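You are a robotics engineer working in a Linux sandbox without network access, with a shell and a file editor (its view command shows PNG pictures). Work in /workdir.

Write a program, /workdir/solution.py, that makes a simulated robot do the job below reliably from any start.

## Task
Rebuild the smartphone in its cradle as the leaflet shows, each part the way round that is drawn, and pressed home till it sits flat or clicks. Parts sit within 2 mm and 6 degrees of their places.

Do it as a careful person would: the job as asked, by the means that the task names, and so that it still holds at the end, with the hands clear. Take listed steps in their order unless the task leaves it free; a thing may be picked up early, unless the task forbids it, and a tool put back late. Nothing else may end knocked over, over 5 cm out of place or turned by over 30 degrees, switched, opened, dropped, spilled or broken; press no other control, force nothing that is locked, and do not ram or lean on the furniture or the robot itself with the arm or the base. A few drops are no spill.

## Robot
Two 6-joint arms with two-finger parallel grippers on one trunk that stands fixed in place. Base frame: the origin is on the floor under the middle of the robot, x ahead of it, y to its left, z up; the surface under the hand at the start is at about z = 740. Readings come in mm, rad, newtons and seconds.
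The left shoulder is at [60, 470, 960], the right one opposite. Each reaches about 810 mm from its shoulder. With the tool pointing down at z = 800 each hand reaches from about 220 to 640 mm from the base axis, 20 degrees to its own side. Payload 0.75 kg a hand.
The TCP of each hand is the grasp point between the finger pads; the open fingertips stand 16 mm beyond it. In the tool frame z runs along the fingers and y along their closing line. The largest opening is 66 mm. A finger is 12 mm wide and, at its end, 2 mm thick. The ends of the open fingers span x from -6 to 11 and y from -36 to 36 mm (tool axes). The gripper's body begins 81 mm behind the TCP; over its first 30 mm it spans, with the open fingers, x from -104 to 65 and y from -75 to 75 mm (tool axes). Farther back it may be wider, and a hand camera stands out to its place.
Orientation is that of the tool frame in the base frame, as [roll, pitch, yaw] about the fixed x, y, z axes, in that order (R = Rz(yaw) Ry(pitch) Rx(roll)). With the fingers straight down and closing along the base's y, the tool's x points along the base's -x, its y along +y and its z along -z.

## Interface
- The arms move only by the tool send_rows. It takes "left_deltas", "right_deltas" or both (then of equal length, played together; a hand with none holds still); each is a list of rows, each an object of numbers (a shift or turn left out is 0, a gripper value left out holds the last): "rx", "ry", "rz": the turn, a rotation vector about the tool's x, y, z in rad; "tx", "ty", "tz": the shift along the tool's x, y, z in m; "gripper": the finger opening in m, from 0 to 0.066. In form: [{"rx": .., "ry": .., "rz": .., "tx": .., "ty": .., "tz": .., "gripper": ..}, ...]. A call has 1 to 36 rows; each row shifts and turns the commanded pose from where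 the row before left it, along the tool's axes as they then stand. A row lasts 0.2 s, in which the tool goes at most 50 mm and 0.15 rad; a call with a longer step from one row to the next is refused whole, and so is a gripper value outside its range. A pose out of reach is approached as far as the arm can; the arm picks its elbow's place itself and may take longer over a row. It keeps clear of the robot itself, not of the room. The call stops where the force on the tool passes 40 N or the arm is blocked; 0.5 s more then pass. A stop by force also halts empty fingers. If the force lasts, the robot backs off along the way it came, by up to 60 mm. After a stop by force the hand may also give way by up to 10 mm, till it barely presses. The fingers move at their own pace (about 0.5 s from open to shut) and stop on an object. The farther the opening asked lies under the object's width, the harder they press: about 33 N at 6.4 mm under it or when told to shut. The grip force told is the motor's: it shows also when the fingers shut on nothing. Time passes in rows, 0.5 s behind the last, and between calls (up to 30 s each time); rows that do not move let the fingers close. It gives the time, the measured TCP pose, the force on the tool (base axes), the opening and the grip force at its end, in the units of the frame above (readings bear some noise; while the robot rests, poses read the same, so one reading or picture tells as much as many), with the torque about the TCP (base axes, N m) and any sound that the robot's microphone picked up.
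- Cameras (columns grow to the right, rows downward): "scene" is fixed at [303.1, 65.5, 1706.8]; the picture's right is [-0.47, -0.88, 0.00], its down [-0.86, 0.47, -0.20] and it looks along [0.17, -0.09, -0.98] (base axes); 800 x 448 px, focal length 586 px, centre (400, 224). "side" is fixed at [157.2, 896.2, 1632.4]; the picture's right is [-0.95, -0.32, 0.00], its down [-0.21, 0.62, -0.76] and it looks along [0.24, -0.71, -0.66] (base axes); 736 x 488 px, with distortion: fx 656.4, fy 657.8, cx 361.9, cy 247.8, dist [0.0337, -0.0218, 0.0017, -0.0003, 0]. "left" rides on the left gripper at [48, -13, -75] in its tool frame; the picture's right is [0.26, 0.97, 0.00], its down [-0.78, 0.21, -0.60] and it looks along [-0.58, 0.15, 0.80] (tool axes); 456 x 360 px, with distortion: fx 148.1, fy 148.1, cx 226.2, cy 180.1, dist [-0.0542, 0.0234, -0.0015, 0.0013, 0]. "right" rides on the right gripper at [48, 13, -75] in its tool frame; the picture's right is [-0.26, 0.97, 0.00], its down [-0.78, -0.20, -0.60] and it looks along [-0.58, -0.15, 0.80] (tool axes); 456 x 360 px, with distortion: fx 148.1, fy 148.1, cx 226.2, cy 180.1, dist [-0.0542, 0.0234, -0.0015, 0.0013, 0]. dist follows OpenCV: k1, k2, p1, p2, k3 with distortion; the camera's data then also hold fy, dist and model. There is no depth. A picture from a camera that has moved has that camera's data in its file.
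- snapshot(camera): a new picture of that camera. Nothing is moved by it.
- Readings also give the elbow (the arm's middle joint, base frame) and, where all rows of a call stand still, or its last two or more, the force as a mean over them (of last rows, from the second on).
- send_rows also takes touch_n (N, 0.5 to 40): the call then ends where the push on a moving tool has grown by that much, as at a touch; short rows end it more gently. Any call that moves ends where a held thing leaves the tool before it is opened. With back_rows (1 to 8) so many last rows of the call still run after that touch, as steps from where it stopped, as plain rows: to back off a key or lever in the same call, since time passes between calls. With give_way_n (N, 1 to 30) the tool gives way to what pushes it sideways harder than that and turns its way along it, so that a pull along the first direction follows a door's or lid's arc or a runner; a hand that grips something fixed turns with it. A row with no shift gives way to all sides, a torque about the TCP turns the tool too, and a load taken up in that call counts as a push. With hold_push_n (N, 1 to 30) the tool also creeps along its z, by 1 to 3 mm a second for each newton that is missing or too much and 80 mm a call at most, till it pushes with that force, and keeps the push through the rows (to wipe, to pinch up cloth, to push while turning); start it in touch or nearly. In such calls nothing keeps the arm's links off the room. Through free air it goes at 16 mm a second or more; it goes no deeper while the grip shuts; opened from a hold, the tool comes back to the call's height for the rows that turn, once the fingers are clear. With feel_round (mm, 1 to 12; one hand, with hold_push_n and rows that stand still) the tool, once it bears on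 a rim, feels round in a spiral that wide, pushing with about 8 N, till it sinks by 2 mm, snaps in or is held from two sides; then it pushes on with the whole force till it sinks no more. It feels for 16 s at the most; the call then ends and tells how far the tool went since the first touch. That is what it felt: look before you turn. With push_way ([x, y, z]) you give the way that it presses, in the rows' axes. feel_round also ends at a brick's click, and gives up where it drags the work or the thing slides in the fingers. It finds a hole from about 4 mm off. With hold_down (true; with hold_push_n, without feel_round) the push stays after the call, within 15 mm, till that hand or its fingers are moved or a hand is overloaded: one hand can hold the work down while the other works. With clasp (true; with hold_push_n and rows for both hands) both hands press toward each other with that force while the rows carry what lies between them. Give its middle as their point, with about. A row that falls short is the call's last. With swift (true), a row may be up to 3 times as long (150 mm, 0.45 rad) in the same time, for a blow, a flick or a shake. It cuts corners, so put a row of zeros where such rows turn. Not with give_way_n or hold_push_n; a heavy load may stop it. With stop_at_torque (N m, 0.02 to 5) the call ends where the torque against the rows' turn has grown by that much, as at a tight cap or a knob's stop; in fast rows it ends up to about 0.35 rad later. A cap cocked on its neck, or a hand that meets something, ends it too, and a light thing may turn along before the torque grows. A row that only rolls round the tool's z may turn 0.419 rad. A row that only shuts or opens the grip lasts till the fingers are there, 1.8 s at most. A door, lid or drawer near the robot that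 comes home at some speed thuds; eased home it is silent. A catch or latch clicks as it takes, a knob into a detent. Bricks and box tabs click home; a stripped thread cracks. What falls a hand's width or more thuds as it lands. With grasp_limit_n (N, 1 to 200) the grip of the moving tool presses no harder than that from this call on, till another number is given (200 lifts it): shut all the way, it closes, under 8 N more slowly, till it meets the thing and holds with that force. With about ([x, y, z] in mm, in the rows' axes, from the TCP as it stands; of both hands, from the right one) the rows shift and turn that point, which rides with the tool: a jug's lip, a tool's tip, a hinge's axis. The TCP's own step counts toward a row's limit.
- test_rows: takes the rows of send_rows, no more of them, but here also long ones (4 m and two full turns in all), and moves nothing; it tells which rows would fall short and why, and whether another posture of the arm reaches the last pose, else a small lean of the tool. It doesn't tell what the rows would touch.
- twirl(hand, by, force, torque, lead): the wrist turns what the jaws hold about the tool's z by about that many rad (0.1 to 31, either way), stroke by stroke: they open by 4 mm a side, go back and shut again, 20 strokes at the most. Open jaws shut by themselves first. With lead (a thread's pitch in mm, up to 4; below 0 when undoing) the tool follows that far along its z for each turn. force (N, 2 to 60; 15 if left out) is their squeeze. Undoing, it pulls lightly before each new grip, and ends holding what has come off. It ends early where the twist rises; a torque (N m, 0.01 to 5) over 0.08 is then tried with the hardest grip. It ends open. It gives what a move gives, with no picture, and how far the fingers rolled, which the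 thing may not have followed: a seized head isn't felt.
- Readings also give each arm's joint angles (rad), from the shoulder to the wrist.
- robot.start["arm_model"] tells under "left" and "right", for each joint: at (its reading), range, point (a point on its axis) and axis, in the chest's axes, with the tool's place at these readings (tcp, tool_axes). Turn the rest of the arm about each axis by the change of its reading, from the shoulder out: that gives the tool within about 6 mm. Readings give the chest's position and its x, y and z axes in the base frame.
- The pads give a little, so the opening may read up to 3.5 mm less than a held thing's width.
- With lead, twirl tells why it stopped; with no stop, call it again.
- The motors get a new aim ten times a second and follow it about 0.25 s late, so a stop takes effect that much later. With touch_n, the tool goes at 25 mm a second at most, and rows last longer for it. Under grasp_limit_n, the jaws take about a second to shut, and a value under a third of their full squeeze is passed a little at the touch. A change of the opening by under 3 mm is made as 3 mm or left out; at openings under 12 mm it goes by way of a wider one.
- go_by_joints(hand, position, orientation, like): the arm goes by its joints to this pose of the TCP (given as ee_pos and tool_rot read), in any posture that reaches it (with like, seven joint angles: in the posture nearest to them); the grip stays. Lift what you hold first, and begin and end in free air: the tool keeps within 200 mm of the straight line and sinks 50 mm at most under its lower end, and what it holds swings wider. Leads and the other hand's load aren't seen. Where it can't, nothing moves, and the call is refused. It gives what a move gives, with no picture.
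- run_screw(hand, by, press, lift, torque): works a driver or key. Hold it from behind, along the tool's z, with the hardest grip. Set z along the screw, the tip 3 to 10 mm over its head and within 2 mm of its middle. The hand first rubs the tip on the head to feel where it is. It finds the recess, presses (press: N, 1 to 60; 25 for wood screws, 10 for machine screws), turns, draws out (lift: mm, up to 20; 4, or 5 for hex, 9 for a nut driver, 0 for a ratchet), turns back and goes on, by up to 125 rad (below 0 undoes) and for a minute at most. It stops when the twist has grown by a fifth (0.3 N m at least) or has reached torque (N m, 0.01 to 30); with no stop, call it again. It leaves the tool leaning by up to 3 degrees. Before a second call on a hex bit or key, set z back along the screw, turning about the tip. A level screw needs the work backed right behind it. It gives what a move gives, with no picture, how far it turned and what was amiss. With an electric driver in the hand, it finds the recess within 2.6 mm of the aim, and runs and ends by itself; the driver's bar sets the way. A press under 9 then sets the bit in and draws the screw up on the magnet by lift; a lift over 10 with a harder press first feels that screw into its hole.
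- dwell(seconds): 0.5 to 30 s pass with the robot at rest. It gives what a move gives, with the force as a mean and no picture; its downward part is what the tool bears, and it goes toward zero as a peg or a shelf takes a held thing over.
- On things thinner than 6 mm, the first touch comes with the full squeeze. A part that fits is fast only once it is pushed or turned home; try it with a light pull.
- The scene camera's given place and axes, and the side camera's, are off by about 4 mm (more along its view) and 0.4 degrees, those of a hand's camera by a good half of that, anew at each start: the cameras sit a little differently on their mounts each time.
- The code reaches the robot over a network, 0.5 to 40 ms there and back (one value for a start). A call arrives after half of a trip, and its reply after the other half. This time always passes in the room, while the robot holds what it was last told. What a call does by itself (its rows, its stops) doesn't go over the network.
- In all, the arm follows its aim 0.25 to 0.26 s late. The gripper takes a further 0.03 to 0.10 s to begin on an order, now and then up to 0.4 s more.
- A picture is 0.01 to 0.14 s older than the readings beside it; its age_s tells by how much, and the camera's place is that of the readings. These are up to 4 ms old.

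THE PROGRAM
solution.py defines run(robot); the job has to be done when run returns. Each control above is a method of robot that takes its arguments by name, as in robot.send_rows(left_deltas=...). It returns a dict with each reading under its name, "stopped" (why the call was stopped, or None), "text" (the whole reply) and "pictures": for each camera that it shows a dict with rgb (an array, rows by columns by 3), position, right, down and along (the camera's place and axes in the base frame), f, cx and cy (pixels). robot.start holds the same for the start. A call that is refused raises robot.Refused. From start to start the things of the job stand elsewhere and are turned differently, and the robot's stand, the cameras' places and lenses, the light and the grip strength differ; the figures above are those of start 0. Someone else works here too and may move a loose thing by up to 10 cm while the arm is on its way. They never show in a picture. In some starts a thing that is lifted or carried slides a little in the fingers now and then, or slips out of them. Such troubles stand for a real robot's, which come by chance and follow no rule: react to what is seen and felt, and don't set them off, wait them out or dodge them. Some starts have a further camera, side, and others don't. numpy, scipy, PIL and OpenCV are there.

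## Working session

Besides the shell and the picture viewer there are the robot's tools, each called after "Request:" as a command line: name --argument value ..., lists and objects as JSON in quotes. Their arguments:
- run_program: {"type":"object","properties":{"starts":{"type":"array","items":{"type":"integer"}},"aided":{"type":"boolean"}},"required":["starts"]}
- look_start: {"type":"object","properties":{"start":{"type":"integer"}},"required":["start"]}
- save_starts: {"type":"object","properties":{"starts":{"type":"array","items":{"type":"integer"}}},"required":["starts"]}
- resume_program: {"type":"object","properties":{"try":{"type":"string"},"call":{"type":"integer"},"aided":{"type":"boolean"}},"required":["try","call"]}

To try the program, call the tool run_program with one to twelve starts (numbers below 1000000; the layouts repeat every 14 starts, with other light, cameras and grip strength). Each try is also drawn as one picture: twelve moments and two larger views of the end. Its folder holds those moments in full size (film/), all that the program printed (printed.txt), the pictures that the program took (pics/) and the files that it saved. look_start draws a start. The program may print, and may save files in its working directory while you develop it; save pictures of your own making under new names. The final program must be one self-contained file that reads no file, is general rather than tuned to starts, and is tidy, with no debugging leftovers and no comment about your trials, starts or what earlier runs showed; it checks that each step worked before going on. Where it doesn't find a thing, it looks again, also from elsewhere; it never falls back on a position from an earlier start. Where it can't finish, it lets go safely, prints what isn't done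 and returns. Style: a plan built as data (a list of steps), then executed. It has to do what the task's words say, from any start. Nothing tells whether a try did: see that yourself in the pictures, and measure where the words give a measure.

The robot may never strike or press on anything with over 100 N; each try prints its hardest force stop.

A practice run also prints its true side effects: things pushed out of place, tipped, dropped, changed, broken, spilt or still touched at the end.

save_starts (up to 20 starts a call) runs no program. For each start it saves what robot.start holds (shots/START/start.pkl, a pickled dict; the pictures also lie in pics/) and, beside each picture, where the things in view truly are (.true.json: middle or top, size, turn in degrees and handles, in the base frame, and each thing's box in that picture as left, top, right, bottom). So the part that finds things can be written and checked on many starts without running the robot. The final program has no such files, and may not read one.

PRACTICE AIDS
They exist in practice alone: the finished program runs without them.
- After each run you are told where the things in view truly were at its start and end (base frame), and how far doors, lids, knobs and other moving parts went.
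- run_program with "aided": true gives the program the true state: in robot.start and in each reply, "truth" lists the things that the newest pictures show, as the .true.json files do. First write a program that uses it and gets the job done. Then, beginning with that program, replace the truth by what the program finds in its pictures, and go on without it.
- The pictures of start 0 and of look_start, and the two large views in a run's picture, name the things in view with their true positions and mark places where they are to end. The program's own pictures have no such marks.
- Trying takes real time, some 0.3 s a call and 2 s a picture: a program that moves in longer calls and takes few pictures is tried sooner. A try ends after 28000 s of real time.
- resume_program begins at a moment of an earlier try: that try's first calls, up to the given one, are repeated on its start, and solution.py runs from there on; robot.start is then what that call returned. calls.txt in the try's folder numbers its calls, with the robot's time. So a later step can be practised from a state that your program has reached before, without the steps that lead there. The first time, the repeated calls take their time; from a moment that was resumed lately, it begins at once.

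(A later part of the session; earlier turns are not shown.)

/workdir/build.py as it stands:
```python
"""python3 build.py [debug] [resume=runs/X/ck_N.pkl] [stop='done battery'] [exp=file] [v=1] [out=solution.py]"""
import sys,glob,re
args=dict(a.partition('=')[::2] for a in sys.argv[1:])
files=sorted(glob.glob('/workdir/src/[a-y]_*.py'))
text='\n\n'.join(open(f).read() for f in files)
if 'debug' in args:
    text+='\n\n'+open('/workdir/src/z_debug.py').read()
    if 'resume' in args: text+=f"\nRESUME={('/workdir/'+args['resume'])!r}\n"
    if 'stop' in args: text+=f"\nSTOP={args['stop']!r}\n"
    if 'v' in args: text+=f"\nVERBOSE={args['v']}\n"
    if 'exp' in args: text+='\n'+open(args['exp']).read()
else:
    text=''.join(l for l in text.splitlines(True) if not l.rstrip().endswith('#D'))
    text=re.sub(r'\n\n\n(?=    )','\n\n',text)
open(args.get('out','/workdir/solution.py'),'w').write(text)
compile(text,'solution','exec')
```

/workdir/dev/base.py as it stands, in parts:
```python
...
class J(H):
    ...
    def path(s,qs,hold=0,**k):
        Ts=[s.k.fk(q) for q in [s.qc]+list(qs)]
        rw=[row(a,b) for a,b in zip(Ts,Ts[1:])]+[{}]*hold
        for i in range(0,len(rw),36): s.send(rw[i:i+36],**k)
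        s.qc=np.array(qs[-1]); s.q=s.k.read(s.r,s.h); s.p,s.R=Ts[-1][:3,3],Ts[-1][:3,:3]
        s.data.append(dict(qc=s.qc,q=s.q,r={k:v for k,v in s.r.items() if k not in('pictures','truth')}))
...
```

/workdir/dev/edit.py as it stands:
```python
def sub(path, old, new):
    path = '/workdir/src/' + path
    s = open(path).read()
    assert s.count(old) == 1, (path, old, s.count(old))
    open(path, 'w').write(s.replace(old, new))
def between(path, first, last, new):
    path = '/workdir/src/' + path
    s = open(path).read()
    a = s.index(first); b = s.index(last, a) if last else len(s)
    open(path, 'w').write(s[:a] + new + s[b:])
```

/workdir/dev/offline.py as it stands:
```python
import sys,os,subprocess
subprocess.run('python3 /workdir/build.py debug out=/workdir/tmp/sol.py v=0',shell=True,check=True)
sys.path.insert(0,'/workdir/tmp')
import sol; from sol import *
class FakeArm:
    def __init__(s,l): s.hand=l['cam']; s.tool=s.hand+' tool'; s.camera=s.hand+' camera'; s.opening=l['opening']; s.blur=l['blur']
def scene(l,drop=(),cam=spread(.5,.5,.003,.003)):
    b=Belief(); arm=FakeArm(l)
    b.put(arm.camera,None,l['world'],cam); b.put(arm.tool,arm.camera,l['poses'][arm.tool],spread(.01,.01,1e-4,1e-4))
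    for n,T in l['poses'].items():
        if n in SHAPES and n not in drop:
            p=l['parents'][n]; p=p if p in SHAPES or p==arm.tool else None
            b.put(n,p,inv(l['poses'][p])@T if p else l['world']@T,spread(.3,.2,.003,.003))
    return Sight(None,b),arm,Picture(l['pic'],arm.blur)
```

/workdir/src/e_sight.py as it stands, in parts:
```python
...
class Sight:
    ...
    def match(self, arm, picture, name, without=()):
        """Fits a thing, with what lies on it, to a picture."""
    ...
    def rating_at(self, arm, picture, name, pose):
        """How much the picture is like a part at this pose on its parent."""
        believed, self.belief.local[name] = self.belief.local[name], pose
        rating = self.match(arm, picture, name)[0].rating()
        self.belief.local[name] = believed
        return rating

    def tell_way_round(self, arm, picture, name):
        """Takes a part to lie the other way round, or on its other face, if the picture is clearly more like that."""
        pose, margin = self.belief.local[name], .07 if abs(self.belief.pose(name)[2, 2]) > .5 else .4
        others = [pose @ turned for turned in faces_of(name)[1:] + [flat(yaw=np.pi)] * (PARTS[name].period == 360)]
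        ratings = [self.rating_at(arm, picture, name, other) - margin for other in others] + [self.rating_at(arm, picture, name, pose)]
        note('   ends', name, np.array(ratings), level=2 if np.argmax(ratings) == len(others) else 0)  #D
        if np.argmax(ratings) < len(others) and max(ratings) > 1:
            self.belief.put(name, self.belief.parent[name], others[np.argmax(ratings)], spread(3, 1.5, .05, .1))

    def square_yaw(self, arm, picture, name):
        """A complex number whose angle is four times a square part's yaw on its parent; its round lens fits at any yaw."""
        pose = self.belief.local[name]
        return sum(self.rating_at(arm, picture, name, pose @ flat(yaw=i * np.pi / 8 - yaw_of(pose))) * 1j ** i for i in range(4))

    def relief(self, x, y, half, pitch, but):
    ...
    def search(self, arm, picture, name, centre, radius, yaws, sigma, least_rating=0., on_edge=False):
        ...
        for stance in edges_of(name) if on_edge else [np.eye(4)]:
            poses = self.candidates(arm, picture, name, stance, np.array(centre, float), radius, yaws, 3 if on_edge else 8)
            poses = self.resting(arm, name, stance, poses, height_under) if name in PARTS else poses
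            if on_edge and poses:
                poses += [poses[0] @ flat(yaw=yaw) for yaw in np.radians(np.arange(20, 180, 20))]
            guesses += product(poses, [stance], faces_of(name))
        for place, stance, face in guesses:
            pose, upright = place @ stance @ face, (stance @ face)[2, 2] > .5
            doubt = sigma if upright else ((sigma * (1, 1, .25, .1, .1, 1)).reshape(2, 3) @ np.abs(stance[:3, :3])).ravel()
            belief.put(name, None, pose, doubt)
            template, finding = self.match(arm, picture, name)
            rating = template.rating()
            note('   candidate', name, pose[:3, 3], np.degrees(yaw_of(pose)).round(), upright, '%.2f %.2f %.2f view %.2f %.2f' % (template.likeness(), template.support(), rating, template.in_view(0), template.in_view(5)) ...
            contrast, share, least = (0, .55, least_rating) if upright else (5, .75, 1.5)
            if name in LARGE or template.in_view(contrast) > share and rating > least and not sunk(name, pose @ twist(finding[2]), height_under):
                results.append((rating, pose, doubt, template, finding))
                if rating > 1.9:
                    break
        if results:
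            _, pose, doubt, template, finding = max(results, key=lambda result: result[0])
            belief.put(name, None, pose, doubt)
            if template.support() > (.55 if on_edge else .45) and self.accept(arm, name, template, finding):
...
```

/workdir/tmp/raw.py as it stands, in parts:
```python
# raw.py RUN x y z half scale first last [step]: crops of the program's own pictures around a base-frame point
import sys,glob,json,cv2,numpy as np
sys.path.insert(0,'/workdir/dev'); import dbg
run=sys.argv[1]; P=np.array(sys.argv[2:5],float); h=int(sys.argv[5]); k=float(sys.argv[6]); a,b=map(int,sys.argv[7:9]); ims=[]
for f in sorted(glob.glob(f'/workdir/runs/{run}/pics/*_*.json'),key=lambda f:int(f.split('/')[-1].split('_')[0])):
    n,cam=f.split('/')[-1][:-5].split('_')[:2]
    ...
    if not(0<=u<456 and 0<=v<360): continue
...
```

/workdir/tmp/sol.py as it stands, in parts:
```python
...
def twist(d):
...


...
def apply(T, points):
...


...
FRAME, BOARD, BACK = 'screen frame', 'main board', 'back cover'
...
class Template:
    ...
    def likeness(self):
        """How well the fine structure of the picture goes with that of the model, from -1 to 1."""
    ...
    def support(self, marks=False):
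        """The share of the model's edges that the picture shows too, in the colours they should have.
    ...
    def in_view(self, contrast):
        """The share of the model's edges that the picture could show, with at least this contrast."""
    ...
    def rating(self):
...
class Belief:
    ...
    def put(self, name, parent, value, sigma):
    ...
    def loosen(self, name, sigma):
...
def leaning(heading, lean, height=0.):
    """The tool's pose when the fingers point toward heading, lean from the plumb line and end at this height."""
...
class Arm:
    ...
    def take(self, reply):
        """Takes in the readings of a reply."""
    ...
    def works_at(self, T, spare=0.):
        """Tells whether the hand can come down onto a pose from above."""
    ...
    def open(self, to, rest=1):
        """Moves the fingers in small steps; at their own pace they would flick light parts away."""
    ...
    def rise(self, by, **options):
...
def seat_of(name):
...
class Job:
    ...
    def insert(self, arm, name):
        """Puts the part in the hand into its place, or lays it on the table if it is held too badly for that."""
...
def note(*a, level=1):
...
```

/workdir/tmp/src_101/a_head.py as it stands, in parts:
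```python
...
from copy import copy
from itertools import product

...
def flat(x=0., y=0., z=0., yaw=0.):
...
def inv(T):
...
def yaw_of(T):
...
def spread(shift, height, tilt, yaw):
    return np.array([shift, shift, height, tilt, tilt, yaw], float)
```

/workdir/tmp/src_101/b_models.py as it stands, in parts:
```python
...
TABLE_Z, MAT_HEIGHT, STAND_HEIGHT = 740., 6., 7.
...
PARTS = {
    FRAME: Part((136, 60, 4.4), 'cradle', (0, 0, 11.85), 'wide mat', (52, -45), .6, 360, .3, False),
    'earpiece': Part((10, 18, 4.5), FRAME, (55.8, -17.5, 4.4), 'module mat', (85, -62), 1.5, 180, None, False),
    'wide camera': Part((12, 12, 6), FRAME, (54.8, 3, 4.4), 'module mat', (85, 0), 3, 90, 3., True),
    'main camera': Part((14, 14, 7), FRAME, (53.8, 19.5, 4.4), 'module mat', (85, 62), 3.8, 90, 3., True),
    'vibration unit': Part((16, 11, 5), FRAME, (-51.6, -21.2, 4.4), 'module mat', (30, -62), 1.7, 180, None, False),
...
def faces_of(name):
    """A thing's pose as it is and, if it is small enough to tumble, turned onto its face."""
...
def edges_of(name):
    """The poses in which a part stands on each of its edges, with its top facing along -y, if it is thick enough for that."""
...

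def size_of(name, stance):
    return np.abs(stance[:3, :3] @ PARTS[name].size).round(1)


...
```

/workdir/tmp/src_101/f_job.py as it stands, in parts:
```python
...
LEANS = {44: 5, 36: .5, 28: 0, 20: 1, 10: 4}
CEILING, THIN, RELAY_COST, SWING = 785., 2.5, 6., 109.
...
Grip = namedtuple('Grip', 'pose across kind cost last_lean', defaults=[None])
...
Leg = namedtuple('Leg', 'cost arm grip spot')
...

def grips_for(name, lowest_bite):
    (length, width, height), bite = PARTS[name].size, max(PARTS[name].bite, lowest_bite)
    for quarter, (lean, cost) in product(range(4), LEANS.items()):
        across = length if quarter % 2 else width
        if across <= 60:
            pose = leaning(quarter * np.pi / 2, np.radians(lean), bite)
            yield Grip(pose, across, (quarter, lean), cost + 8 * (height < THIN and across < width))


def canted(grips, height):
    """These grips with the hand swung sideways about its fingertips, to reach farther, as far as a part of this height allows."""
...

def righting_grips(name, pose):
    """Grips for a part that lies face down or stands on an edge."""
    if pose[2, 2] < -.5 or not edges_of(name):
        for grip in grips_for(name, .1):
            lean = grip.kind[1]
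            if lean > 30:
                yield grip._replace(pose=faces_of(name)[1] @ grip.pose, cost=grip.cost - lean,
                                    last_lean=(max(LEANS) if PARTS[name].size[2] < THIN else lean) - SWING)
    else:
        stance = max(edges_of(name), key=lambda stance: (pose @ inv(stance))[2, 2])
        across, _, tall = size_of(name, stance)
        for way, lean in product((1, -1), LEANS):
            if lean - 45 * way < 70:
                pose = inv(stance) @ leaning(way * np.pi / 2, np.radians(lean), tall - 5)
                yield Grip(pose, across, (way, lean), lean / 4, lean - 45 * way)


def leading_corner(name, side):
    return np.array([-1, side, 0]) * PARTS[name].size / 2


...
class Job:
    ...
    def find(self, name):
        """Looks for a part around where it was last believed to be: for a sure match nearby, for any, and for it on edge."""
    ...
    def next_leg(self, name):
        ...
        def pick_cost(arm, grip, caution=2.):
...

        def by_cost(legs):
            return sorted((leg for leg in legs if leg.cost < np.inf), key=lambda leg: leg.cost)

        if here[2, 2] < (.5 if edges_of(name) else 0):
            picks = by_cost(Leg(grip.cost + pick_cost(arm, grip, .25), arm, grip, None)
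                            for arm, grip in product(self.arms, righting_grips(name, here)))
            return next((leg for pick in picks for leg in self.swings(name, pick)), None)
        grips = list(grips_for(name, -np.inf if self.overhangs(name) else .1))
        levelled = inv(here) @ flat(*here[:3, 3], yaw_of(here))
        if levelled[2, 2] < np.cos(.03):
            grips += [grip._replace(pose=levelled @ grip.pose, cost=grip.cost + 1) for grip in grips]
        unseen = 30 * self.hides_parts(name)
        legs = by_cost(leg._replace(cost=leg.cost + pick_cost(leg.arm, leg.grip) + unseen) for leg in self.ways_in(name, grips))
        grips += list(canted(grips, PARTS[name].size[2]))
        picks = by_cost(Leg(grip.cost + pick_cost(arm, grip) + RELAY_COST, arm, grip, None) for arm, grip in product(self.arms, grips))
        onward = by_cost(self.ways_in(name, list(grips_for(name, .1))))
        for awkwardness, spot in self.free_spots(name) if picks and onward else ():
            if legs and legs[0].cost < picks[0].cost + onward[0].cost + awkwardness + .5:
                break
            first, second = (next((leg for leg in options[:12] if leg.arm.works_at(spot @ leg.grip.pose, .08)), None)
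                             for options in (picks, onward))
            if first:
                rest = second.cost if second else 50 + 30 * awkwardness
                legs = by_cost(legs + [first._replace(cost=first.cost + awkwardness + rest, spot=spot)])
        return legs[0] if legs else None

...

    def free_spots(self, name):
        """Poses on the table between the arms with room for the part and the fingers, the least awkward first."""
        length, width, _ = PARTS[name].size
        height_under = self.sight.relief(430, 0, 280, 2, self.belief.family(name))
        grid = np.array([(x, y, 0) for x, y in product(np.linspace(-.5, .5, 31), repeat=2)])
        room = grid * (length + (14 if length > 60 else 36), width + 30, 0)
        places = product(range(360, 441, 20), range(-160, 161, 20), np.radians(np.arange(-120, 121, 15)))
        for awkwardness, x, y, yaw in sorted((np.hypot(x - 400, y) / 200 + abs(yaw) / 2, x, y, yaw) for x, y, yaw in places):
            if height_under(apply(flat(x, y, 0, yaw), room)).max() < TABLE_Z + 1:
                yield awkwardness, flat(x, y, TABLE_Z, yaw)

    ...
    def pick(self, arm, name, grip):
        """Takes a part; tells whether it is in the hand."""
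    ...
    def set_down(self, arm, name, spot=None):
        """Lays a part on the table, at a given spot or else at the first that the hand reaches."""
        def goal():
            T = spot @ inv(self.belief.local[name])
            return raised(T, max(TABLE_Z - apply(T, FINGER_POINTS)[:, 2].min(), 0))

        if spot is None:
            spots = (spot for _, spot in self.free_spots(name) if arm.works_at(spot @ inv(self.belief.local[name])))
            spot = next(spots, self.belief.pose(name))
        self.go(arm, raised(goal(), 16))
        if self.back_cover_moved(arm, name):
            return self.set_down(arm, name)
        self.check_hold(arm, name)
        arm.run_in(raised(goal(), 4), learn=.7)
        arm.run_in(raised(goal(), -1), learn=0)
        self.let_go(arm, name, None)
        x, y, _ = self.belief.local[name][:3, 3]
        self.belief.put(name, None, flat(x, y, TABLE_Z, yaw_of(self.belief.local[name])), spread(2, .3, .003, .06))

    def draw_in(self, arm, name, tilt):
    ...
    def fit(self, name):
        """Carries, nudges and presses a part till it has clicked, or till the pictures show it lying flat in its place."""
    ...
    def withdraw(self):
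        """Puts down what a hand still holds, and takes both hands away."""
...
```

```bash
cd /workdir && cat > tmp/ed.py <<'E'
from edit import *
sub('e_sight.py', "else (5, .75, 1.5)", "else (5, .7, 1.5)")
sub('e_sight.py', "((sigma * (1, 1, .25, .1, .1, 1)).reshape(2, 3) @ np.abs(stance[:3, :3])).ravel()", "spread_in(stance, sigma * (1, 1, .25, .1, .1, 1))")
sub('a_head.py', """    return np.array([shift, shift, height, tilt, tilt, yaw], float)
""", """    return np.array([shift, shift, height, tilt, tilt, yaw], float)


def spread_in(T, sigma):
    return (sigma.reshape(2, 3) @ np.abs(T[:3, :3])).ravel()
""")
sub('a_head.py', "from itertools import product", "from itertools import chain, product")
sub('b_models.py', """def size_of(name, stance):""", """def stance_of(name, pose):
    \"\"\"Of the ways in which a part can lie or stand, the one nearest to this pose.\"\"\"
    return max(faces_of(name) + edges_of(name), key=lambda stance: (pose @ inv(stance))[2, 2] + .37 * (stance[2, 2] > .5))


def size_of(name, stance):""")
sub('f_job.py', """def grips_for(name, lowest_bite):
    (length, width, height), bite = PARTS[name].size, max(PARTS[name].bite, lowest_bite)
""", """def by_cost(legs):
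    return sorted((leg for leg in legs if leg.cost < np.inf), key=lambda leg: leg.cost)


def grips_for(name, lowest_bite, stance=np.eye(4)):
    (length, width, height), bite = size_of(name, stance), max(PARTS[name].bite, lowest_bite)
""")
between('f_job.py', "def righting_grips(", "def leading_corner(", '''def moving_grips(name, stance):
    """Grips that carry a part as it is, face down or on an edge."""
    tall = size_of(name, stance)[2]
    grips = list(grips_for(name, max(tall - 5, .1), stance))
    return [grip._replace(pose=inv(stance) @ grip.pose) for grip in chain(grips, canted(grips, min(tall, 7)))]


def righting_grips(name, stance):
    """Grips that turn a part from its face or an edge toward its underside."""
    if stance[2, 2] < -.5:
        for grip in grips_for(name, .1):
            lean = grip.kind[1]
            if lean > 30:
                yield grip._replace(pose=inv(stance) @ grip.pose, cost=grip.cost - lean,
                                    last_lean=(max(LEANS) if PARTS[name].size[2] < THIN else lean) - SWING)
    else:
        across, _, tall = size_of(name, stance)
        for way, lean in product((1, -1), LEANS):
            if lean - 45 * way < 70:
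                pose = inv(stance) @ leaning(way * np.pi / 2, np.radians(lean), tall - 5)
                yield Grip(pose, across, (way, lean), lean / 4, lean - 45 * way)


''')
between('f_job.py', "        def by_cost(legs):", "        grips = list(grips_for(name, -np.inf", '''        def picks_with(grips, caution):
            return by_cost(Leg(grip.cost + pick_cost(arm, grip, caution), arm, grip, None) for arm, grip in product(self.arms, grips))

        stance = stance_of(name, here)
        if stance[2, 2] < .5:
            swings = (leg for pick in picks_with(righting_grips(name, stance), .25) for leg in self.swings(name, pick))
            moves = (leg for pick in picks_with(moving_grips(name, stance), 2.) for leg in self.moves(name, stance, pick))
            return next(chain(swings, moves), None)
''')
sub('f_job.py', """        grips += list(canted(grips, PARTS[name].size[2]))
        picks = by_cost(Leg(grip.cost + pick_cost(arm, grip) + RELAY_COST, arm, grip, None) for arm, grip in product(self.arms, grips))
""", """        picks = picks_with(chain(grips, canted(grips, PARTS[name].size[2])), 2.)
""")
sub('f_job.py', "legs[0].cost < picks[0].cost + onward[0].cost + awkwardness + .5:", "legs[0].cost < picks[0].cost + RELAY_COST + onward[0].cost + awkwardness + .5:")
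sub('f_job.py', "cost=first.cost + awkwardness + rest, spot=spot", "cost=first.cost + RELAY_COST + awkwardness + rest, spot=spot")
sub('f_job.py', """    def free_spots(self, name):""", '''    def moves(self, name, stance, pick):
        """Ways to set a part down as it is, face down or on an edge, on a free spot at which a hand can right it."""
        righting = list(product(self.arms, righting_grips(name, stance)))
        for spot in (spot @ stance for _, spot in self.free_spots(name)):
            if pick.arm.works_at(spot @ pick.grip.pose, .08) and any(arm.works_at(spot @ grip.pose, .2) for arm, grip in righting):
                yield pick._replace(spot=spot)

    def free_spots(self, name):''')
sub('f_job.py', """        x, y, _ = self.belief.local[name][:3, 3]
        self.belief.put(name, None, flat(x, y, TABLE_Z, yaw_of(self.belief.local[name])), spread(2, .3, .003, .06))
""", """        stance = stance_of(name, spot)
        stance = stance if (spot @ inv(stance))[2, 2] > .99 else np.eye(4)
        place = self.belief.local[name] @ inv(stance)
        self.belief.put(name, None, flat(*place[:2, 3], TABLE_Z, yaw_of(place)) @ stance, spread_in(stance, spread(2, .3, .003, .06)))
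""")
E
PYTHONPATH=dev python3 tmp/ed.py && cat > tmp/x155.py <<'E'
def experiment(job):
    for a in job.arms:
        a.take(job.robot.start); a.holding = 0.
    left = job.arms[0]; left.aim = left.angles
    job.home.discard('earpiece'); job.out = {'left'}
    left.rise(20)
    job.find('earpiece')
    job.fit('earpiece')
    job.withdraw()
E
python3 build.py debug resume=runs/107_start155/ck_95.pkl exp=tmp/x155.py v=1
```

```text
(no output)
```

Request:
resume_program --try "103_start155" --call 85 --aided true

```text
start 155: the program ran to its end; ended at 1001 s after 399 calls; force stops 0; side effects: none; picture: runs/108_start155/film.png
truly, at the start (base frame, mm): screen frame middle [525.0, 181.0, 756.0], turned -90.0 degrees; earpiece middle [600.0, -229.0, 755.0], turned -86.0 degrees; loudspeaker middle [536.0, -109.0, 756.0], turned -86.0 degrees; vibration unit middle [545.0, -233.0, 756.0], turned -86.0 degrees; main board middle [388.0, 181.0, 755.0], turned -90.0 degrees; flat battery pack middle [388.0, 271.0, 756.0], turned -90.0 degrees; main camera middle [591.0, -105.0, 756.0], turned -86.0 degrees; wide camera middle [595.0, -167.0, 756.0], turned -86.0 degrees; charging socket block middle [540.0, -171.0, 756.0], turned -86.0 degrees; chip shield middle [483.0, -140.0, 754.0], turned -86.0 degrees; card reader middle [488.0, -210.0, 754.0], turned -86.0 degrees; board cover middle [425.0, -134.0, 754.0], turned -86.0 degrees; speaker cover middle [432.0, -224.0, 754.0], turned -86.0 degrees; back cover middle [562.0, 311.0, 750.0], turned 135.0 degrees; wide parts mat middle [473.0, 226.0, 746.0], turned -90.0 degrees; module mat middle [510.0, -173.0, 746.0], turned -86.0 degrees
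truly, at the end (base frame, mm): screen frame middle [540.0, 45.0, 761.0], turned -90.0 degrees; earpiece middle [582.0, 30.0, 767.0], turned -179.0 degrees; loudspeaker middle [536.0, -109.0, 756.0], turned -86.0 degrees; vibration unit middle [545.0, -233.0, 756.0], turned -86.0 degrees; main board middle [388.0, 181.0, 755.0], turned -90.0 degrees; flat battery pack middle [388.0, 271.0, 756.0], turned -90.0 degrees; main camera middle [591.0, -105.0, 756.0], turned -86.0 degrees; wide camera middle [595.0, -167.0, 756.0], turned -86.0 degrees; charging socket block middle [540.0, -171.0, 756.0], turned -86.0 degrees; chip shield middle [483.0, -140.0, 754.0], turned -86.0 degrees; card reader middle [488.0, -210.0, 754.0], turned -86.0 degrees; board cover middle [425.0, -134.0, 754.0], turned -86.0 degrees; speaker cover middle [432.0, -224.0, 754.0], turned -86.0 degrees; back cover middle [562.0, 311.0, 750.0], turned 135.0 degrees; leaflet middle [761.0, 69.0, 873.0], turned -90.0 degrees; wide plug middle [355.0, -458.0, 744.0], turned -90.0 degrees
[-0.77 -0.33 -1.18] opening 28.0
   shut [-0.73 -0.72  3.6 ] width 4.9 of 10.0
LEG earpiece left cost 16.0 heading -36 lean -0 to [358.88  21.95  -1.93]
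   at [-0.4   0.18  0.29] opening 22.5
   shut [ 0.14 -0.06  1.04] width 0.0 of 4.5
LEG earpiece left cost 32.5 heading -90 lean -54 to [398.9   -8.46   2.79]
   shut [ -4.7   -0.19 -16.1 ] width 27.7 of 10.0
LEG earpiece left cost 19.5 heading -28 lean -0 to [360.    62.25   2.22]
   at [ 0.76  0.08 -0.11] opening 22.5
   shut [-0.32  0.58  1.64] width 0.0 of 4.5
LEG earpiece left cost 22.5 heading -44 lean -0 to [398.05   1.13  -1.58]
LEG earpiece left cost 22.5 heading -44 lean -0 to [398.05   1.13  -1.58]
   at [ 0.37 -1.05  0.29] opening 22.5
   shut [-0.06 -0.91 -0.03] width 0.0 of 4.5
LEG earpiece left cost 25.0 heading -36 lean -0 to [358.88  21.95  -1.93]
   at [ 0.08 -0.94  0.24] opening 22.5
   shut [-2.02  0.36  0.48] width 0.0 of 4.5
LEG earpiece left cost 29.0 heading -44 lean -0 to [398.05   1.13  -1.58]
   at [ 0.08  0.32 -0.5 ] opening 22.5
   shut [-0.18  0.27 -0.05] width 0.0 of 4.5
LEG earpiece left cost 31.5 heading -36 lean -0 to [358.88  21.95  -1.93]
   at [-0.49  0.11 -1.83] opening 22.5
   shut [0.92 0.8  1.1 ] width 0.0 of 4.5
LEG earpiece left cost 33.2 heading -90 lean -62 to [357.83  20.58  -1.4 ]
   ends earpiece [0.88 0.51]
   see l earpiece        like 0.31 sup 0.23 shift [ 0.36  1.33 -0.21] [ 4.  1. 22.] chi 0.5 blur 0.55
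   see l earpiece        like 0.58 sup 0.47 shift [-0.25 -0.75 -0.44] [ 11. -15.   9.] chi 0.8 blur 0.55
   at [-0.03  0.06  0.42] opening 28.0
   shut [-1.3   0.36  1.06] width 4.0 of 10.0
LEG earpiece left cost 35.5 heading -44 lean -0 to [398.05   1.13  -1.58]
   at [ 0.03 -0.91  0.15] opening 22.5
   shut [ 1.69 -1.49  4.69] width 0.0 of 4.5
LEG earpiece left cost 37.2 heading -90 lean -62 to [357.83  20.58  -1.4 ]
   at [0.31 0.88 0.18] opening 28.0
   shut [ 1.24 -0.65  6.41] width 4.3 of 10.0
LEG earpiece left cost 41.2 heading -90 lean -62 to [357.83  20.58  -1.4 ]
   at [ 0.42  0.23 -0.23] opening 28.0
   shut [-0.6   0.74  2.04] width 3.8 of 10.0
Traceback (most recent call last):
  File "solution.py", line 1838, in run
    try: experiment(job)
         ~~~~~~~~~~^^^^^
  File "solution.py", line 1857, in experiment
    job.fit('earpiece')
    ~~~~~~~^^^^^^^^^^^^
  File "solution.py", line 1710, in fit
    raise Unfinished(f'the {name} could not be fitted')
<run_path>.Unfinished: the earpiece could not be fitted

END calls 494 pictures 64 cpu 94
```

```bash
cd /workdir && grep -v "run t=" runs/108_start155/trace.txt | cut -c1-170 | head -70; cat tmp/crop.py; python3 tmp/raw.py 108_start155 582 30 767 40 3.2 0 2000 5
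```

```text
  picture 0 t=162.4
   see l cradle          like 0.91 sup 0.78 shift [ 0.38 -0.33  0.08] [ 6.  6. -0.] chi 2.8 blur 0.55
   see l screen frame    like 0.91 sup 0.75 shift [ 0.05 -0.09  0.03] [-0. -1. -2.] chi 1.4 blur 0.55
     rough -0.088 [590.91  30.93] -89.0
     rough -0.091 [562.51 122.83] -89.0
     rough -0.117 [561.67 -35.06] 31.0
     rough -0.127 [504.86 -47.59] -74.0
     rough -0.129 [562.51 -42.58] -14.0
     rough -0.134 [448.06 -72.65] -74.0
     rough -0.136 [553.32 -30.89] -89.0
     rough -0.136 [483.98 -56.78] -74.0
   candidate earpiece [586.96  31.61 762.16] -89.0 True 0.44 0.27 0.28 view 1.00 1.00
   candidate earpiece [586.96  31.61 766.66] -89.0 False 0.48 0.49 0.93 view 1.00 1.00
   candidate earpiece [564.97 129.14 740.01] -89.0 True 0.91 0.23 0.73 view 1.00 1.00
   candidate earpiece [564.97 129.14 744.51] -89.0 False 0.88 0.21 1.12 view 1.00 1.00
   candidate earpiece [564.07 -40.97 740.01] 31.0 True 0.23 0.17 0.41 view 0.42 0.42
   candidate earpiece [564.07 -40.97 744.51] 31.0 False 0.21 0.17 0.38 view 0.47 0.47
   candidate earpiece [502.86 -54.47 740.01] -74.0 True 0.39 0.23 0.62 view 0.39 0.39
   candidate earpiece [502.86 -54.47 744.51] -74.0 False 0.36 0.13 0.49 view 0.50 0.50
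   candidate earpiece [564.97 -49.07 740.01] -14.0 True 0.00 0.00 0.00 view 0.00 0.00
   candidate earpiece [564.97 -49.07 744.51] -14.0 False 0.00 0.00 0.00 view 0.00 0.00
   candidate earpiece [441.66 -81.47 740.01] -74.0 True 0.57 0.37 0.94 view 0.42 0.42
   candidate earpiece [441.66 -81.47 744.51] -74.0 False 0.61 0.38 0.99 view 0.41 0.40
   candidate earpiece [555.07 -36.47 740.01] -89.0 True 0.62 0.12 0.74 view 0.21 0.14
   candidate earpiece [555.07 -36.47 744.51] -89.0 False 0.64 0.04 0.67 view 0.24 0.14
   candidate earpiece [480.36 -64.37 740.01] -74.0 True 0.00 0.00 0.00 view 0.00 0.00
   candidate earpiece [480.36 -64.37 744.51] -74.0 False 0.00 0.00 0.00 view 0.00 0.00
  picture 1 t=167.7
   see l cradle          like 0.91 sup 0.82 shift [-0.1   0.06  0.18] [1. 1. 0.] chi 0.8 blur 0.55
   see l screen frame    like 0.90 sup 0.80 shift [ 0.02 -0.03  0.03] [-0. -1. -2.] chi 1.3 blur 0.55
     rough -0.033 [594.23  30.98] -89.0
     rough -0.064 [523.3  123.02] -89.0
     rough -0.083 [598.46  34.36] 1.0
     rough -0.102 [600.99 142.44] 1.0
     rough -0.115 [590.01  30.98] 76.0
     rough -0.118 [521.62 -35.73] 31.0
     rough -0.125 [514.86 -30.66] -89.0
     rough -0.127 [463.35 -48.39] -74.0
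   candidate earpiece [587.63  31.72 762.18] -89.0 True 0.40 0.30 0.34 view 1.00 1.00
   candidate earpiece [587.63  31.72 766.68] -89.0 False 0.46 0.50 0.97 view 1.00 1.00
   candidate earpiece [525.65 129.2  740.01] -89.0 True 0.89 0.19 0.64 view 1.00 1.00
   candidate earpiece [525.65 129.2  744.51] -89.0 False 0.89 0.19 1.07 view 1.00 1.00
   candidate earpiece [591.57  34.88 762.19] 1.0 True 0.29 0.23 0.32 view 1.00 1.00
   candidate earpiece [591.57  34.88 766.69] 1.0 False 0.38 0.30 0.43 view 1.00 1.00
   candidate earpiece [605.09 146.23 746.07] 1.0 True 0.53 -0.04 0.17 view 1.00 1.00
   candidate earpiece [605.09 146.23 750.57] 1.0 False 0.53 -0.08 -0.24 view 1.00 1.00
   candidate earpiece [583.68  31.72 762.18] 76.0 True 0.37 0.24 0.21 view 1.00 1.00
   candidate earpiece [583.68  31.72 766.68] 76.0 False 0.40 0.45 0.84 view 1.00 1.00
   candidate earpiece [523.83 -41.71 740.01] 31.0 True 0.26 0.23 0.48 view 0.32 0.32
   candidate earpiece [523.83 -41.71 744.51] 31.0 False 0.19 0.20 0.39 view 0.33 0.33
   candidate earpiece [516.56 -36.26 740.01] -89.0 True 0.75 0.20 0.96 view 0.24 0.17
   candidate earpiece [516.56 -36.26 744.51] -89.0 False 0.76 0.20 0.96 view 0.24 0.17
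   candidate earpiece [461.11 -55.35 740.01] -74.0 True 0.24 0.24 0.47 view 0.33 0.33
   candidate earpiece [461.11 -55.35 744.51] -74.0 False 0.24 0.25 0.48 view 0.37 0.37
  picture 2 t=172.2
   see l cradle          like 0.89 sup 0.74 shift [0.42 0.12 0.3 ] [-0.  2. -2.] chi 1.8 blur 0.55
   see l screen frame    like 0.89 sup 0.69 shift [ 0.06 -0.1   0.07] [-1. -1. -1.] chi 1.4 blur 0.55
     rough -0.020 [589.33  22.12] 76.0
     rough -0.048 [589.33  22.12] -89.0
     rough -0.110 [591.    12.07] -89.0
     rough -0.123 [561.68  44.75] 31.0
     rough -0.130 [548.27 203.12] 16.0
     rough -0.134 [553.3   48.94] -89.0
     rough -0.136 [553.3  184.69] 16.0
     rough -0.137 [541.57  48.94] -89.0
   candidate earpiece [585.65  28.63 762.2 ] 76.0 True 0.47 0.33 0.44 view 0.96 0.96
   candidate earpiece [585.65  28.63 766.7 ] 76.0 False 0.56 0.46 0.89 view 0.94 0.94
   candidate earpiece [585.65  28.63 762.2 ] -89.0 True 0.55 0.38 0.42 view 0.98 0.98
   candidate earpiece [585.65  28.63 766.7 ] -89.0 False 0.63 0.51 0.93 view 0.97 0.97
   candidate earpiece [588.86  16.12 757.77] -89.0 True 0.64 0.31 0.95 view 0.71 0.71
import sys; sys.path.insert(0,'/workdir/dev')
from offline import *
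import dbg
# crop.py RUN name half scale i j k
L=pickle.load(open(f'/workdir/runs/{sys.argv[1]}/log.pkl','rb')); n=sys.argv[2]; h=int(sys.argv[3]); k=float(sys.argv[4]); ims=[]
for i in map(int,sys.argv[5:]):
    l=L[i]; p=l['poses'][n][:3,3]; u,v=(p[:2]/p[2]*l['pic']['f']+(l['pic']['cx'],l['pic']['cy'])).astype(int)
    if not (0<u<456 and 0<v<360 and p[2]>0): continue
    im=cv2.copyMakeBorder(np.ascontiguousarray(l['pic']['rgb'][...,::-1]),h,h,h,h,cv2.BORDER_CONSTANT)[v:v+2*h,u:u+2*h]
    ims.append(dbg.label(cv2.resize(im,None,fx=k,fy=k,interpolation=cv2.INTER_CUBIC),f"{i} {l['cam'][0]} {l['tag']}"))
cv2.imwrite('/workdir/tmp/v.png',dbg.sheet(ims,1300))
```

View /workdir/tmp/v.png

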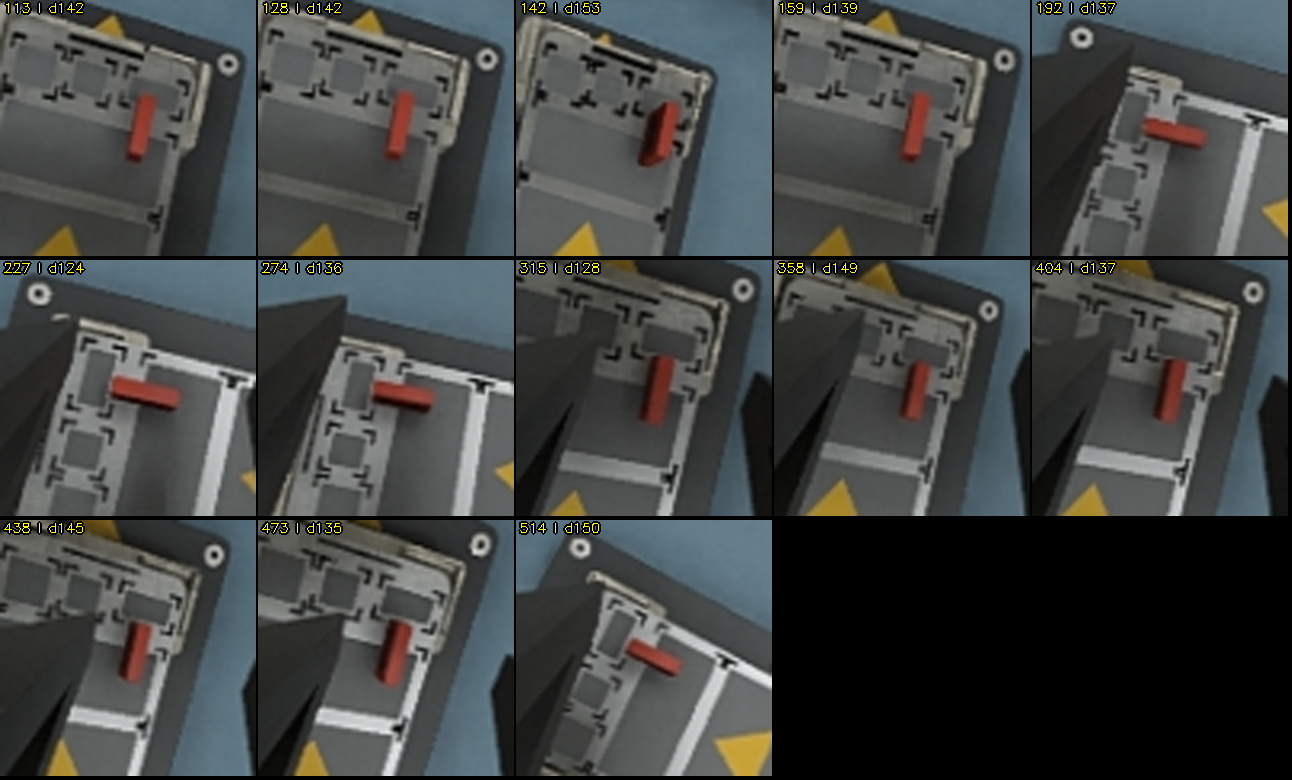

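```bash
cd /workdir && grep -n "FOUND\|LEG" runs/108_start155/trace.txt | head -4; n=$(grep -n FOUND runs/108_start155/trace.txt | head -1 | cut -d: -f1); sed -n "$((n-100)),$((n+12))p" runs/108_start155/trace.txt | awk '!/candidate/ || $(NF-3)>1.45' | grep -v rough | cut -c1-150
cat > tmp/oe5.py <<'E'
import sys; sys.path.insert(0,'/workdir/dev')
from offline import *
sol.VERBOSE=-1
L=pickle.load(open('/workdir/runs/108_start155/log.pkl','rb'))
name='earpiece'
for i in (0,1,2,3,4,7,17,18,19,20,21,22,24,30,36):
    l=L[i]; s,arm,pic=scene(l); b=s.belief
    seat=b.pose(FRAME)@seat_of(name); out=[]
    for st in edges_of(name)[:2]:
      for turn_ in (0,np.pi):
        b.put(name,None,flat(seat[0,3]-13,seat[1,3]+2,seat[2,3],turn_)@st,spread_in(st,spread(4,2.5,.05,.15) * (1, 1, .25, .1, .1, 1)))
        t,f=s.match(arm,pic,name); P=b.pose(name)@twist(f[2]); c=apply(P,(0,0,2.25))
        out.append('%.0f: %.2f (%.2f %.2f v%.2f) %s'%(size_of(name,st)[2],t.rating(),t.likeness(),t.support(),t.in_view(5),(c-seat[:3,3]).round()))
    print(i,l['cam'][0],' | '.join(out))
E
python3 tmp/oe5.py
```

```text
475:FOUND earpiece [582.59  27.46 771.34 -89.93  -4.91   4.9 ] {'on_edge': True, 'radius': 75}
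476:LEG earpiece left cost 11.0 heading -90 lean -46 to [399.11  -6.89   2.79]
495:LEG earpiece left cost 0.5 heading -36 lean -0 to [358.88  21.95  -1.93]
517:LEG earpiece left cost 11.5 heading -90 lean -54 to [398.9   -8.46   2.79]
   candidate earpiece [587.93  31.54 771.34] 1.0 False 0.82 0.67 1.61 view 1.00 1.00
   candidate earpiece [587.98  27.04 771.34] 1.0 False 0.81 0.67 1.69 view 1.00 1.00
   candidate earpiece [580.8   31.46 771.37] 16.0 False 0.82 0.69 1.73 view 1.00 1.00
   candidate earpiece [582.02  27.13 771.37] 16.0 False 0.82 0.71 1.82 view 1.00 1.00
   candidate earpiece [587.16  31.4  771.34] 21.0 False 0.80 0.61 1.59 view 1.00 1.00
   candidate earpiece [588.75  27.19 771.34] 21.0 False 0.78 0.62 1.63 view 1.00 1.00
   candidate earpiece [586.04  30.81 767.34] 46.0 False 0.93 0.82 1.76 view 1.00 1.00
   candidate earpiece [586.09  26.31 767.34] 46.0 False 0.94 0.83 1.77 view 1.00 1.00
   candidate earpiece [580.01  31.57 767.41] 46.0 False 0.92 0.79 1.72 view 1.00 1.00
   candidate earpiece [580.06  27.07 767.41] 46.0 False 0.90 0.76 1.66 view 1.00 1.00
   candidate earpiece [585.27  30.66 767.34] 66.0 False 0.93 0.83 1.76 view 1.00 1.00
   candidate earpiece [586.86  26.45 767.34] 66.0 False 0.94 0.84 1.77 view 1.00 1.00
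   candidate earpiece [585.32  26.44 767.34] -154.0 False 0.93 0.83 1.77 view 1.00 1.00
   candidate earpiece [586.81  30.68 767.34] -154.0 False 0.93 0.82 1.75 view 1.00 1.00
   candidate earpiece [587.93  31.54 771.34] -179.0 False 0.82 0.67 1.61 view 1.00 1.00
   candidate earpiece [587.98  27.04 771.34] -179.0 False 0.81 0.67 1.69 view 1.00 1.00
   candidate earpiece [580.8   31.46 771.37] -164.0 False 0.82 0.69 1.73 view 1.00 1.00
   candidate earpiece [582.02  27.13 771.37] -164.0 False 0.82 0.71 1.82 view 1.00 1.00
   candidate earpiece [587.16  31.4  771.34] -159.0 False 0.80 0.61 1.59 view 1.00 1.00
   candidate earpiece [588.75  27.19 771.34] -159.0 False 0.78 0.62 1.63 view 1.00 1.00
   candidate earpiece [586.04  30.81 767.34] -161.0 False 0.93 0.82 1.76 view 1.00 1.00
   candidate earpiece [586.09  26.31 767.34] -161.0 False 0.94 0.83 1.77 view 1.00 1.00
   candidate earpiece [580.01  31.57 767.41] -161.0 False 0.92 0.79 1.72 view 1.00 1.00
   candidate earpiece [580.06  27.07 767.41] -161.0 False 0.90 0.76 1.66 view 1.00 1.00
   candidate earpiece [585.27  30.66 767.34] -141.0 False 0.93 0.83 1.76 view 1.00 1.00
   candidate earpiece [586.86  26.45 767.34] -141.0 False 0.94 0.84 1.77 view 1.00 1.00
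   candidate earpiece [585.32  26.44 767.34] -1.0 False 0.93 0.83 1.77 view 1.00 1.00
   candidate earpiece [586.81  30.68 767.34] -1.0 False 0.93 0.82 1.75 view 1.00 1.00
   see l earpiece        like 0.82 sup 0.71 shift [0.36 0.02 0.27] [ -0. 125.  -0.] chi 0.8 blur 0.55
   see l earpiece        like 0.85 sup 0.72 shift [ 0.32  0.01 -0.07] [-0. 39. -0.] chi 0.5 blur 0.61
FOUND earpiece [582.59  27.46 771.34 -89.93  -4.91   4.9 ] {'on_edge': True, 'radius': 75}
LEG earpiece left cost 11.0 heading -90 lean -46 to [399.11  -6.89   2.79]
   run t=287.1 miss [5.25 4.03 1.78] [ 5.3  -2.89 13.36] F [-13.1   6.5   2.3] sag [ 2.  2.  6.  4. -7.  7.] q [-0.54  1.1   0.77 -0.77  0.93 -1.81]
  picture 16 t=287.1
   see l cradle          like 0.92 sup 0.69 shift [-1.42 -0.33 -0.87] [14.  6. -4.] chi 3.2 blur 0.63
   see l screen frame    like 0.93 sup 0.65 shift [ 0.01 -0.06  0.02] [ 0.  0. -1.] chi 0.7 blur 0.55
   ends earpiece [1.07 1.31]
   see l earpiece        like 0.62 sup 0.50 shift [0.08 0.17 0.16] [-1. -4.  0.] chi 0.7 blur 0.55
   OFFSET earpiece [  -16.32     0.78     8.86 -1569.52   -87.65    86.77]
   run t=289.8 miss [-0.33  1.07  0.33] [-0.68 -5.09 -6.15] F [-12.6   6.4   3.1] sag [  2.   2.   6.   4. -11.   4.] q [-0.54  1.14  0.74 -0.75  0.92
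  picture 17 t=289.8
   see l cradle          like 0.94 sup 0.72 shift [0.02 0.01 0.04] [3. 0. 2.] chi 1.1 blur 0.55
   see l screen frame    like 0.94 sup 0.66 shift [-0.02 -0.03  0.01] [-0. -0.  0.] chi 0.4 blur 0.55
0 l 18: 1.72 (0.90 0.77 v1.00) [-13.   2.   9.] | 18: 1.82 (0.90 0.77 v1.00) [-13.   2.   9.] | 10: 1.70 (0.90 0.80 v1.00) [-13.   2.   5.] | 10: 1.71 (0.90 0.80 v1.00) [-13.   2.   5.]
1 l 18: 1.77 (0.92 0.79 v1.00) [-16.   3.   9.] | 18: 1.83 (0.92 0.80 v1.00) [-16.   3.   9.] | 10: 1.75 (0.92 0.83 v1.00) [-13.   2.   5.] | 10: 1.76 (0.93 0.83 v1.00) [-13.   2.   5.]
2 l 18: 0.01 (0.14 0.21 v0.72) [-13.   2.   9.] | 18: -0.01 (0.15 0.16 v0.75) [-13.   2.   9.] | 10: 1.82 (0.92 0.69 v0.94) [-13.   2.   5.] | 10: 2.19 (0.94 0.78 v0.94) [-13.   2.   5.]
3 r 18: 0.20 (0.33 0.23 v1.00) [-12.   2.   9.] | 18: 0.18 (0.32 0.30 v1.00) [-12.   3.   9.] | 10: 2.25 (0.91 0.79 v1.00) [-12.   3.   5.] | 10: 2.12 (0.92 0.82 v1.00) [-12.   3.   5.]
4 r 18: 0.69 (0.43 0.38 v1.00) [-13.   1.   9.] | 18: 0.61 (0.41 0.42 v1.00) [-13.   1.   9.] | 10: 2.21 (0.92 0.81 v1.00) [-14.   2.   5.] | 10: 2.10 (0.92 0.83 v1.00) [-14.   2.   5.]
7 l 18: 0.00 (0.13 0.21 v0.72) [-12.   2.   9.] | 18: 0.01 (0.15 0.17 v0.75) [-13.   2.   9.] | 10: 1.84 (0.92 0.71 v0.94) [-13.   2.   5.] | 10: 2.21 (0.94 0.79 v0.94) [-13.   2.   5.]
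17 l 18: 0.19 (0.30 0.24 v1.00) [-13.   3.   9.] | 18: 0.75 (0.38 0.30 v1.00) [-13.   3.   9.] | 10: 1.82 (0.94 0.70 v1.00) [-13.   2.   5.] | 10: 1.96 (0.94 0.74 v1.00) [-13.   2.   5.]
18 l 18: 1.60 (0.79 0.58 v1.00) [-12.   4.   9.] | 18: 1.74 (0.78 0.59 v1.00) [-12.   4.   9.] | 10: 1.89 (0.96 0.82 v1.00) [-13.   2.   5.] | 10: 1.99 (0.96 0.85 v1.00) [-13.   2.   5.]
19 l 18: 1.67 (0.79 0.57 v1.00) [-13.   4.   9.] | 18: 1.82 (0.78 0.59 v1.00) [-13.   4.   9.] | 10: 1.96 (0.94 0.82 v1.00) [-14.   2.   5.] | 10: 2.09 (0.94 0.84 v1.00) [-14.   2.   5.]
20 l 18: 1.38 (0.69 0.51 v1.00) [-13.   3.   9.] | 18: 1.51 (0.69 0.53 v1.00) [-13.   3.   9.] | 10: 1.79 (0.95 0.78 v1.00) [-14.   2.   5.] | 10: 1.87 (0.95 0.81 v1.00) [-14.   2.   5.]
21 l 18: 1.19 (0.56 0.41 v1.00) [-13.   4.   9.] | 18: 1.34 (0.55 0.43 v1.00) [-13.   4.   9.] | 10: 1.87 (0.96 0.74 v1.00) [-14.   3.   5.] | 10: 2.01 (0.96 0.78 v1.00) [-14.   3.   5.]
22 l 18: 1.57 (0.78 0.55 v1.00) [-13.   4.   9.] | 18: 1.72 (0.77 0.57 v1.00) [-13.   4.   9.] | 10: 1.88 (0.96 0.81 v1.00) [-14.   2.   5.] | 10: 1.98 (0.96 0.84 v1.00) [-14.   2.   5.]
24 l 18: 1.40 (0.69 0.50 v1.00) [-13.   3.   9.] | 18: 1.54 (0.69 0.52 v1.00) [-13.   3.   9.] | 10: 1.82 (0.96 0.78 v1.00) [-13.   2.   5.] | 10: 1.94 (0.96 0.81 v1.00) [-13.   2.   5.]
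30 l 18: 0.19 (0.31 0.26 v0.99) [-12.   2.   9.] | 18: 0.39 (0.32 0.26 v1.00) [-12.   3.   9.] | 10: 1.86 (0.94 0.71 v1.00) [-13.   2.   5.] | 10: 2.03 (0.94 0.76 v1.00) [-13.   2.   5.]
36 l 18: 1.42 (0.66 0.48 v1.00) [-13.   4.   9.] | 18: 1.56 (0.64 0.50 v1.00) [-13.   4.   9.] | 10: 1.96 (0.96 0.81 v1.00) [-14.   2.   5.] | 10: 2.08 (0.96 0.85 v1.00) [-14.   2.   5.]
```

```bash
cd /workdir && cat > tmp/ed.py <<'E'
from edit import *
between('e_sight.py', "    def tell_way_round(", "    def square_yaw(", '''    def tell_way_round(self, arm, picture, name):
        """Takes a part to lie the other way round, or on another side, if the picture is clearly more like that."""
        pose, stance = self.belief.local[name], stance_of(name, self.belief.pose(name))
        stands, turns = abs(stance[2, 2]) < .5, faces_of(name)[1:] + [flat(yaw=np.pi)] * (PARTS[name].period == 360)
        others = [(pose @ turned, .4 if stands else .07) for turned in turns]
        if stands:
            self.belief.loosen(name, spread_in(stance, spread(3, .3, .005, .1)))
            others += [(pose @ inv(stance) @ edge, .2) for edge in edges_of(name) if size_of(name, edge)[2] != size_of(name, stance)[2]]
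        ratings = [self.rating_at(arm, picture, name, other) - margin for other, margin in others + [(pose, 0)]]
        note('   ends', name, np.array(ratings), level=2 if np.argmax(ratings) == len(others) else 0)  #D
        if np.argmax(ratings) < len(others) and max(ratings) > 1:
            self.belief.put(name, self.belief.parent[name], others[np.argmax(ratings)][0], spread(3, 1.5, .05, .1))

''')
E
PYTHONPATH=dev python3 tmp/ed.py && python3 build.py debug resume=runs/107_start155/ck_95.pkl exp=tmp/x155.py v=1
```

```text
(no output)
```

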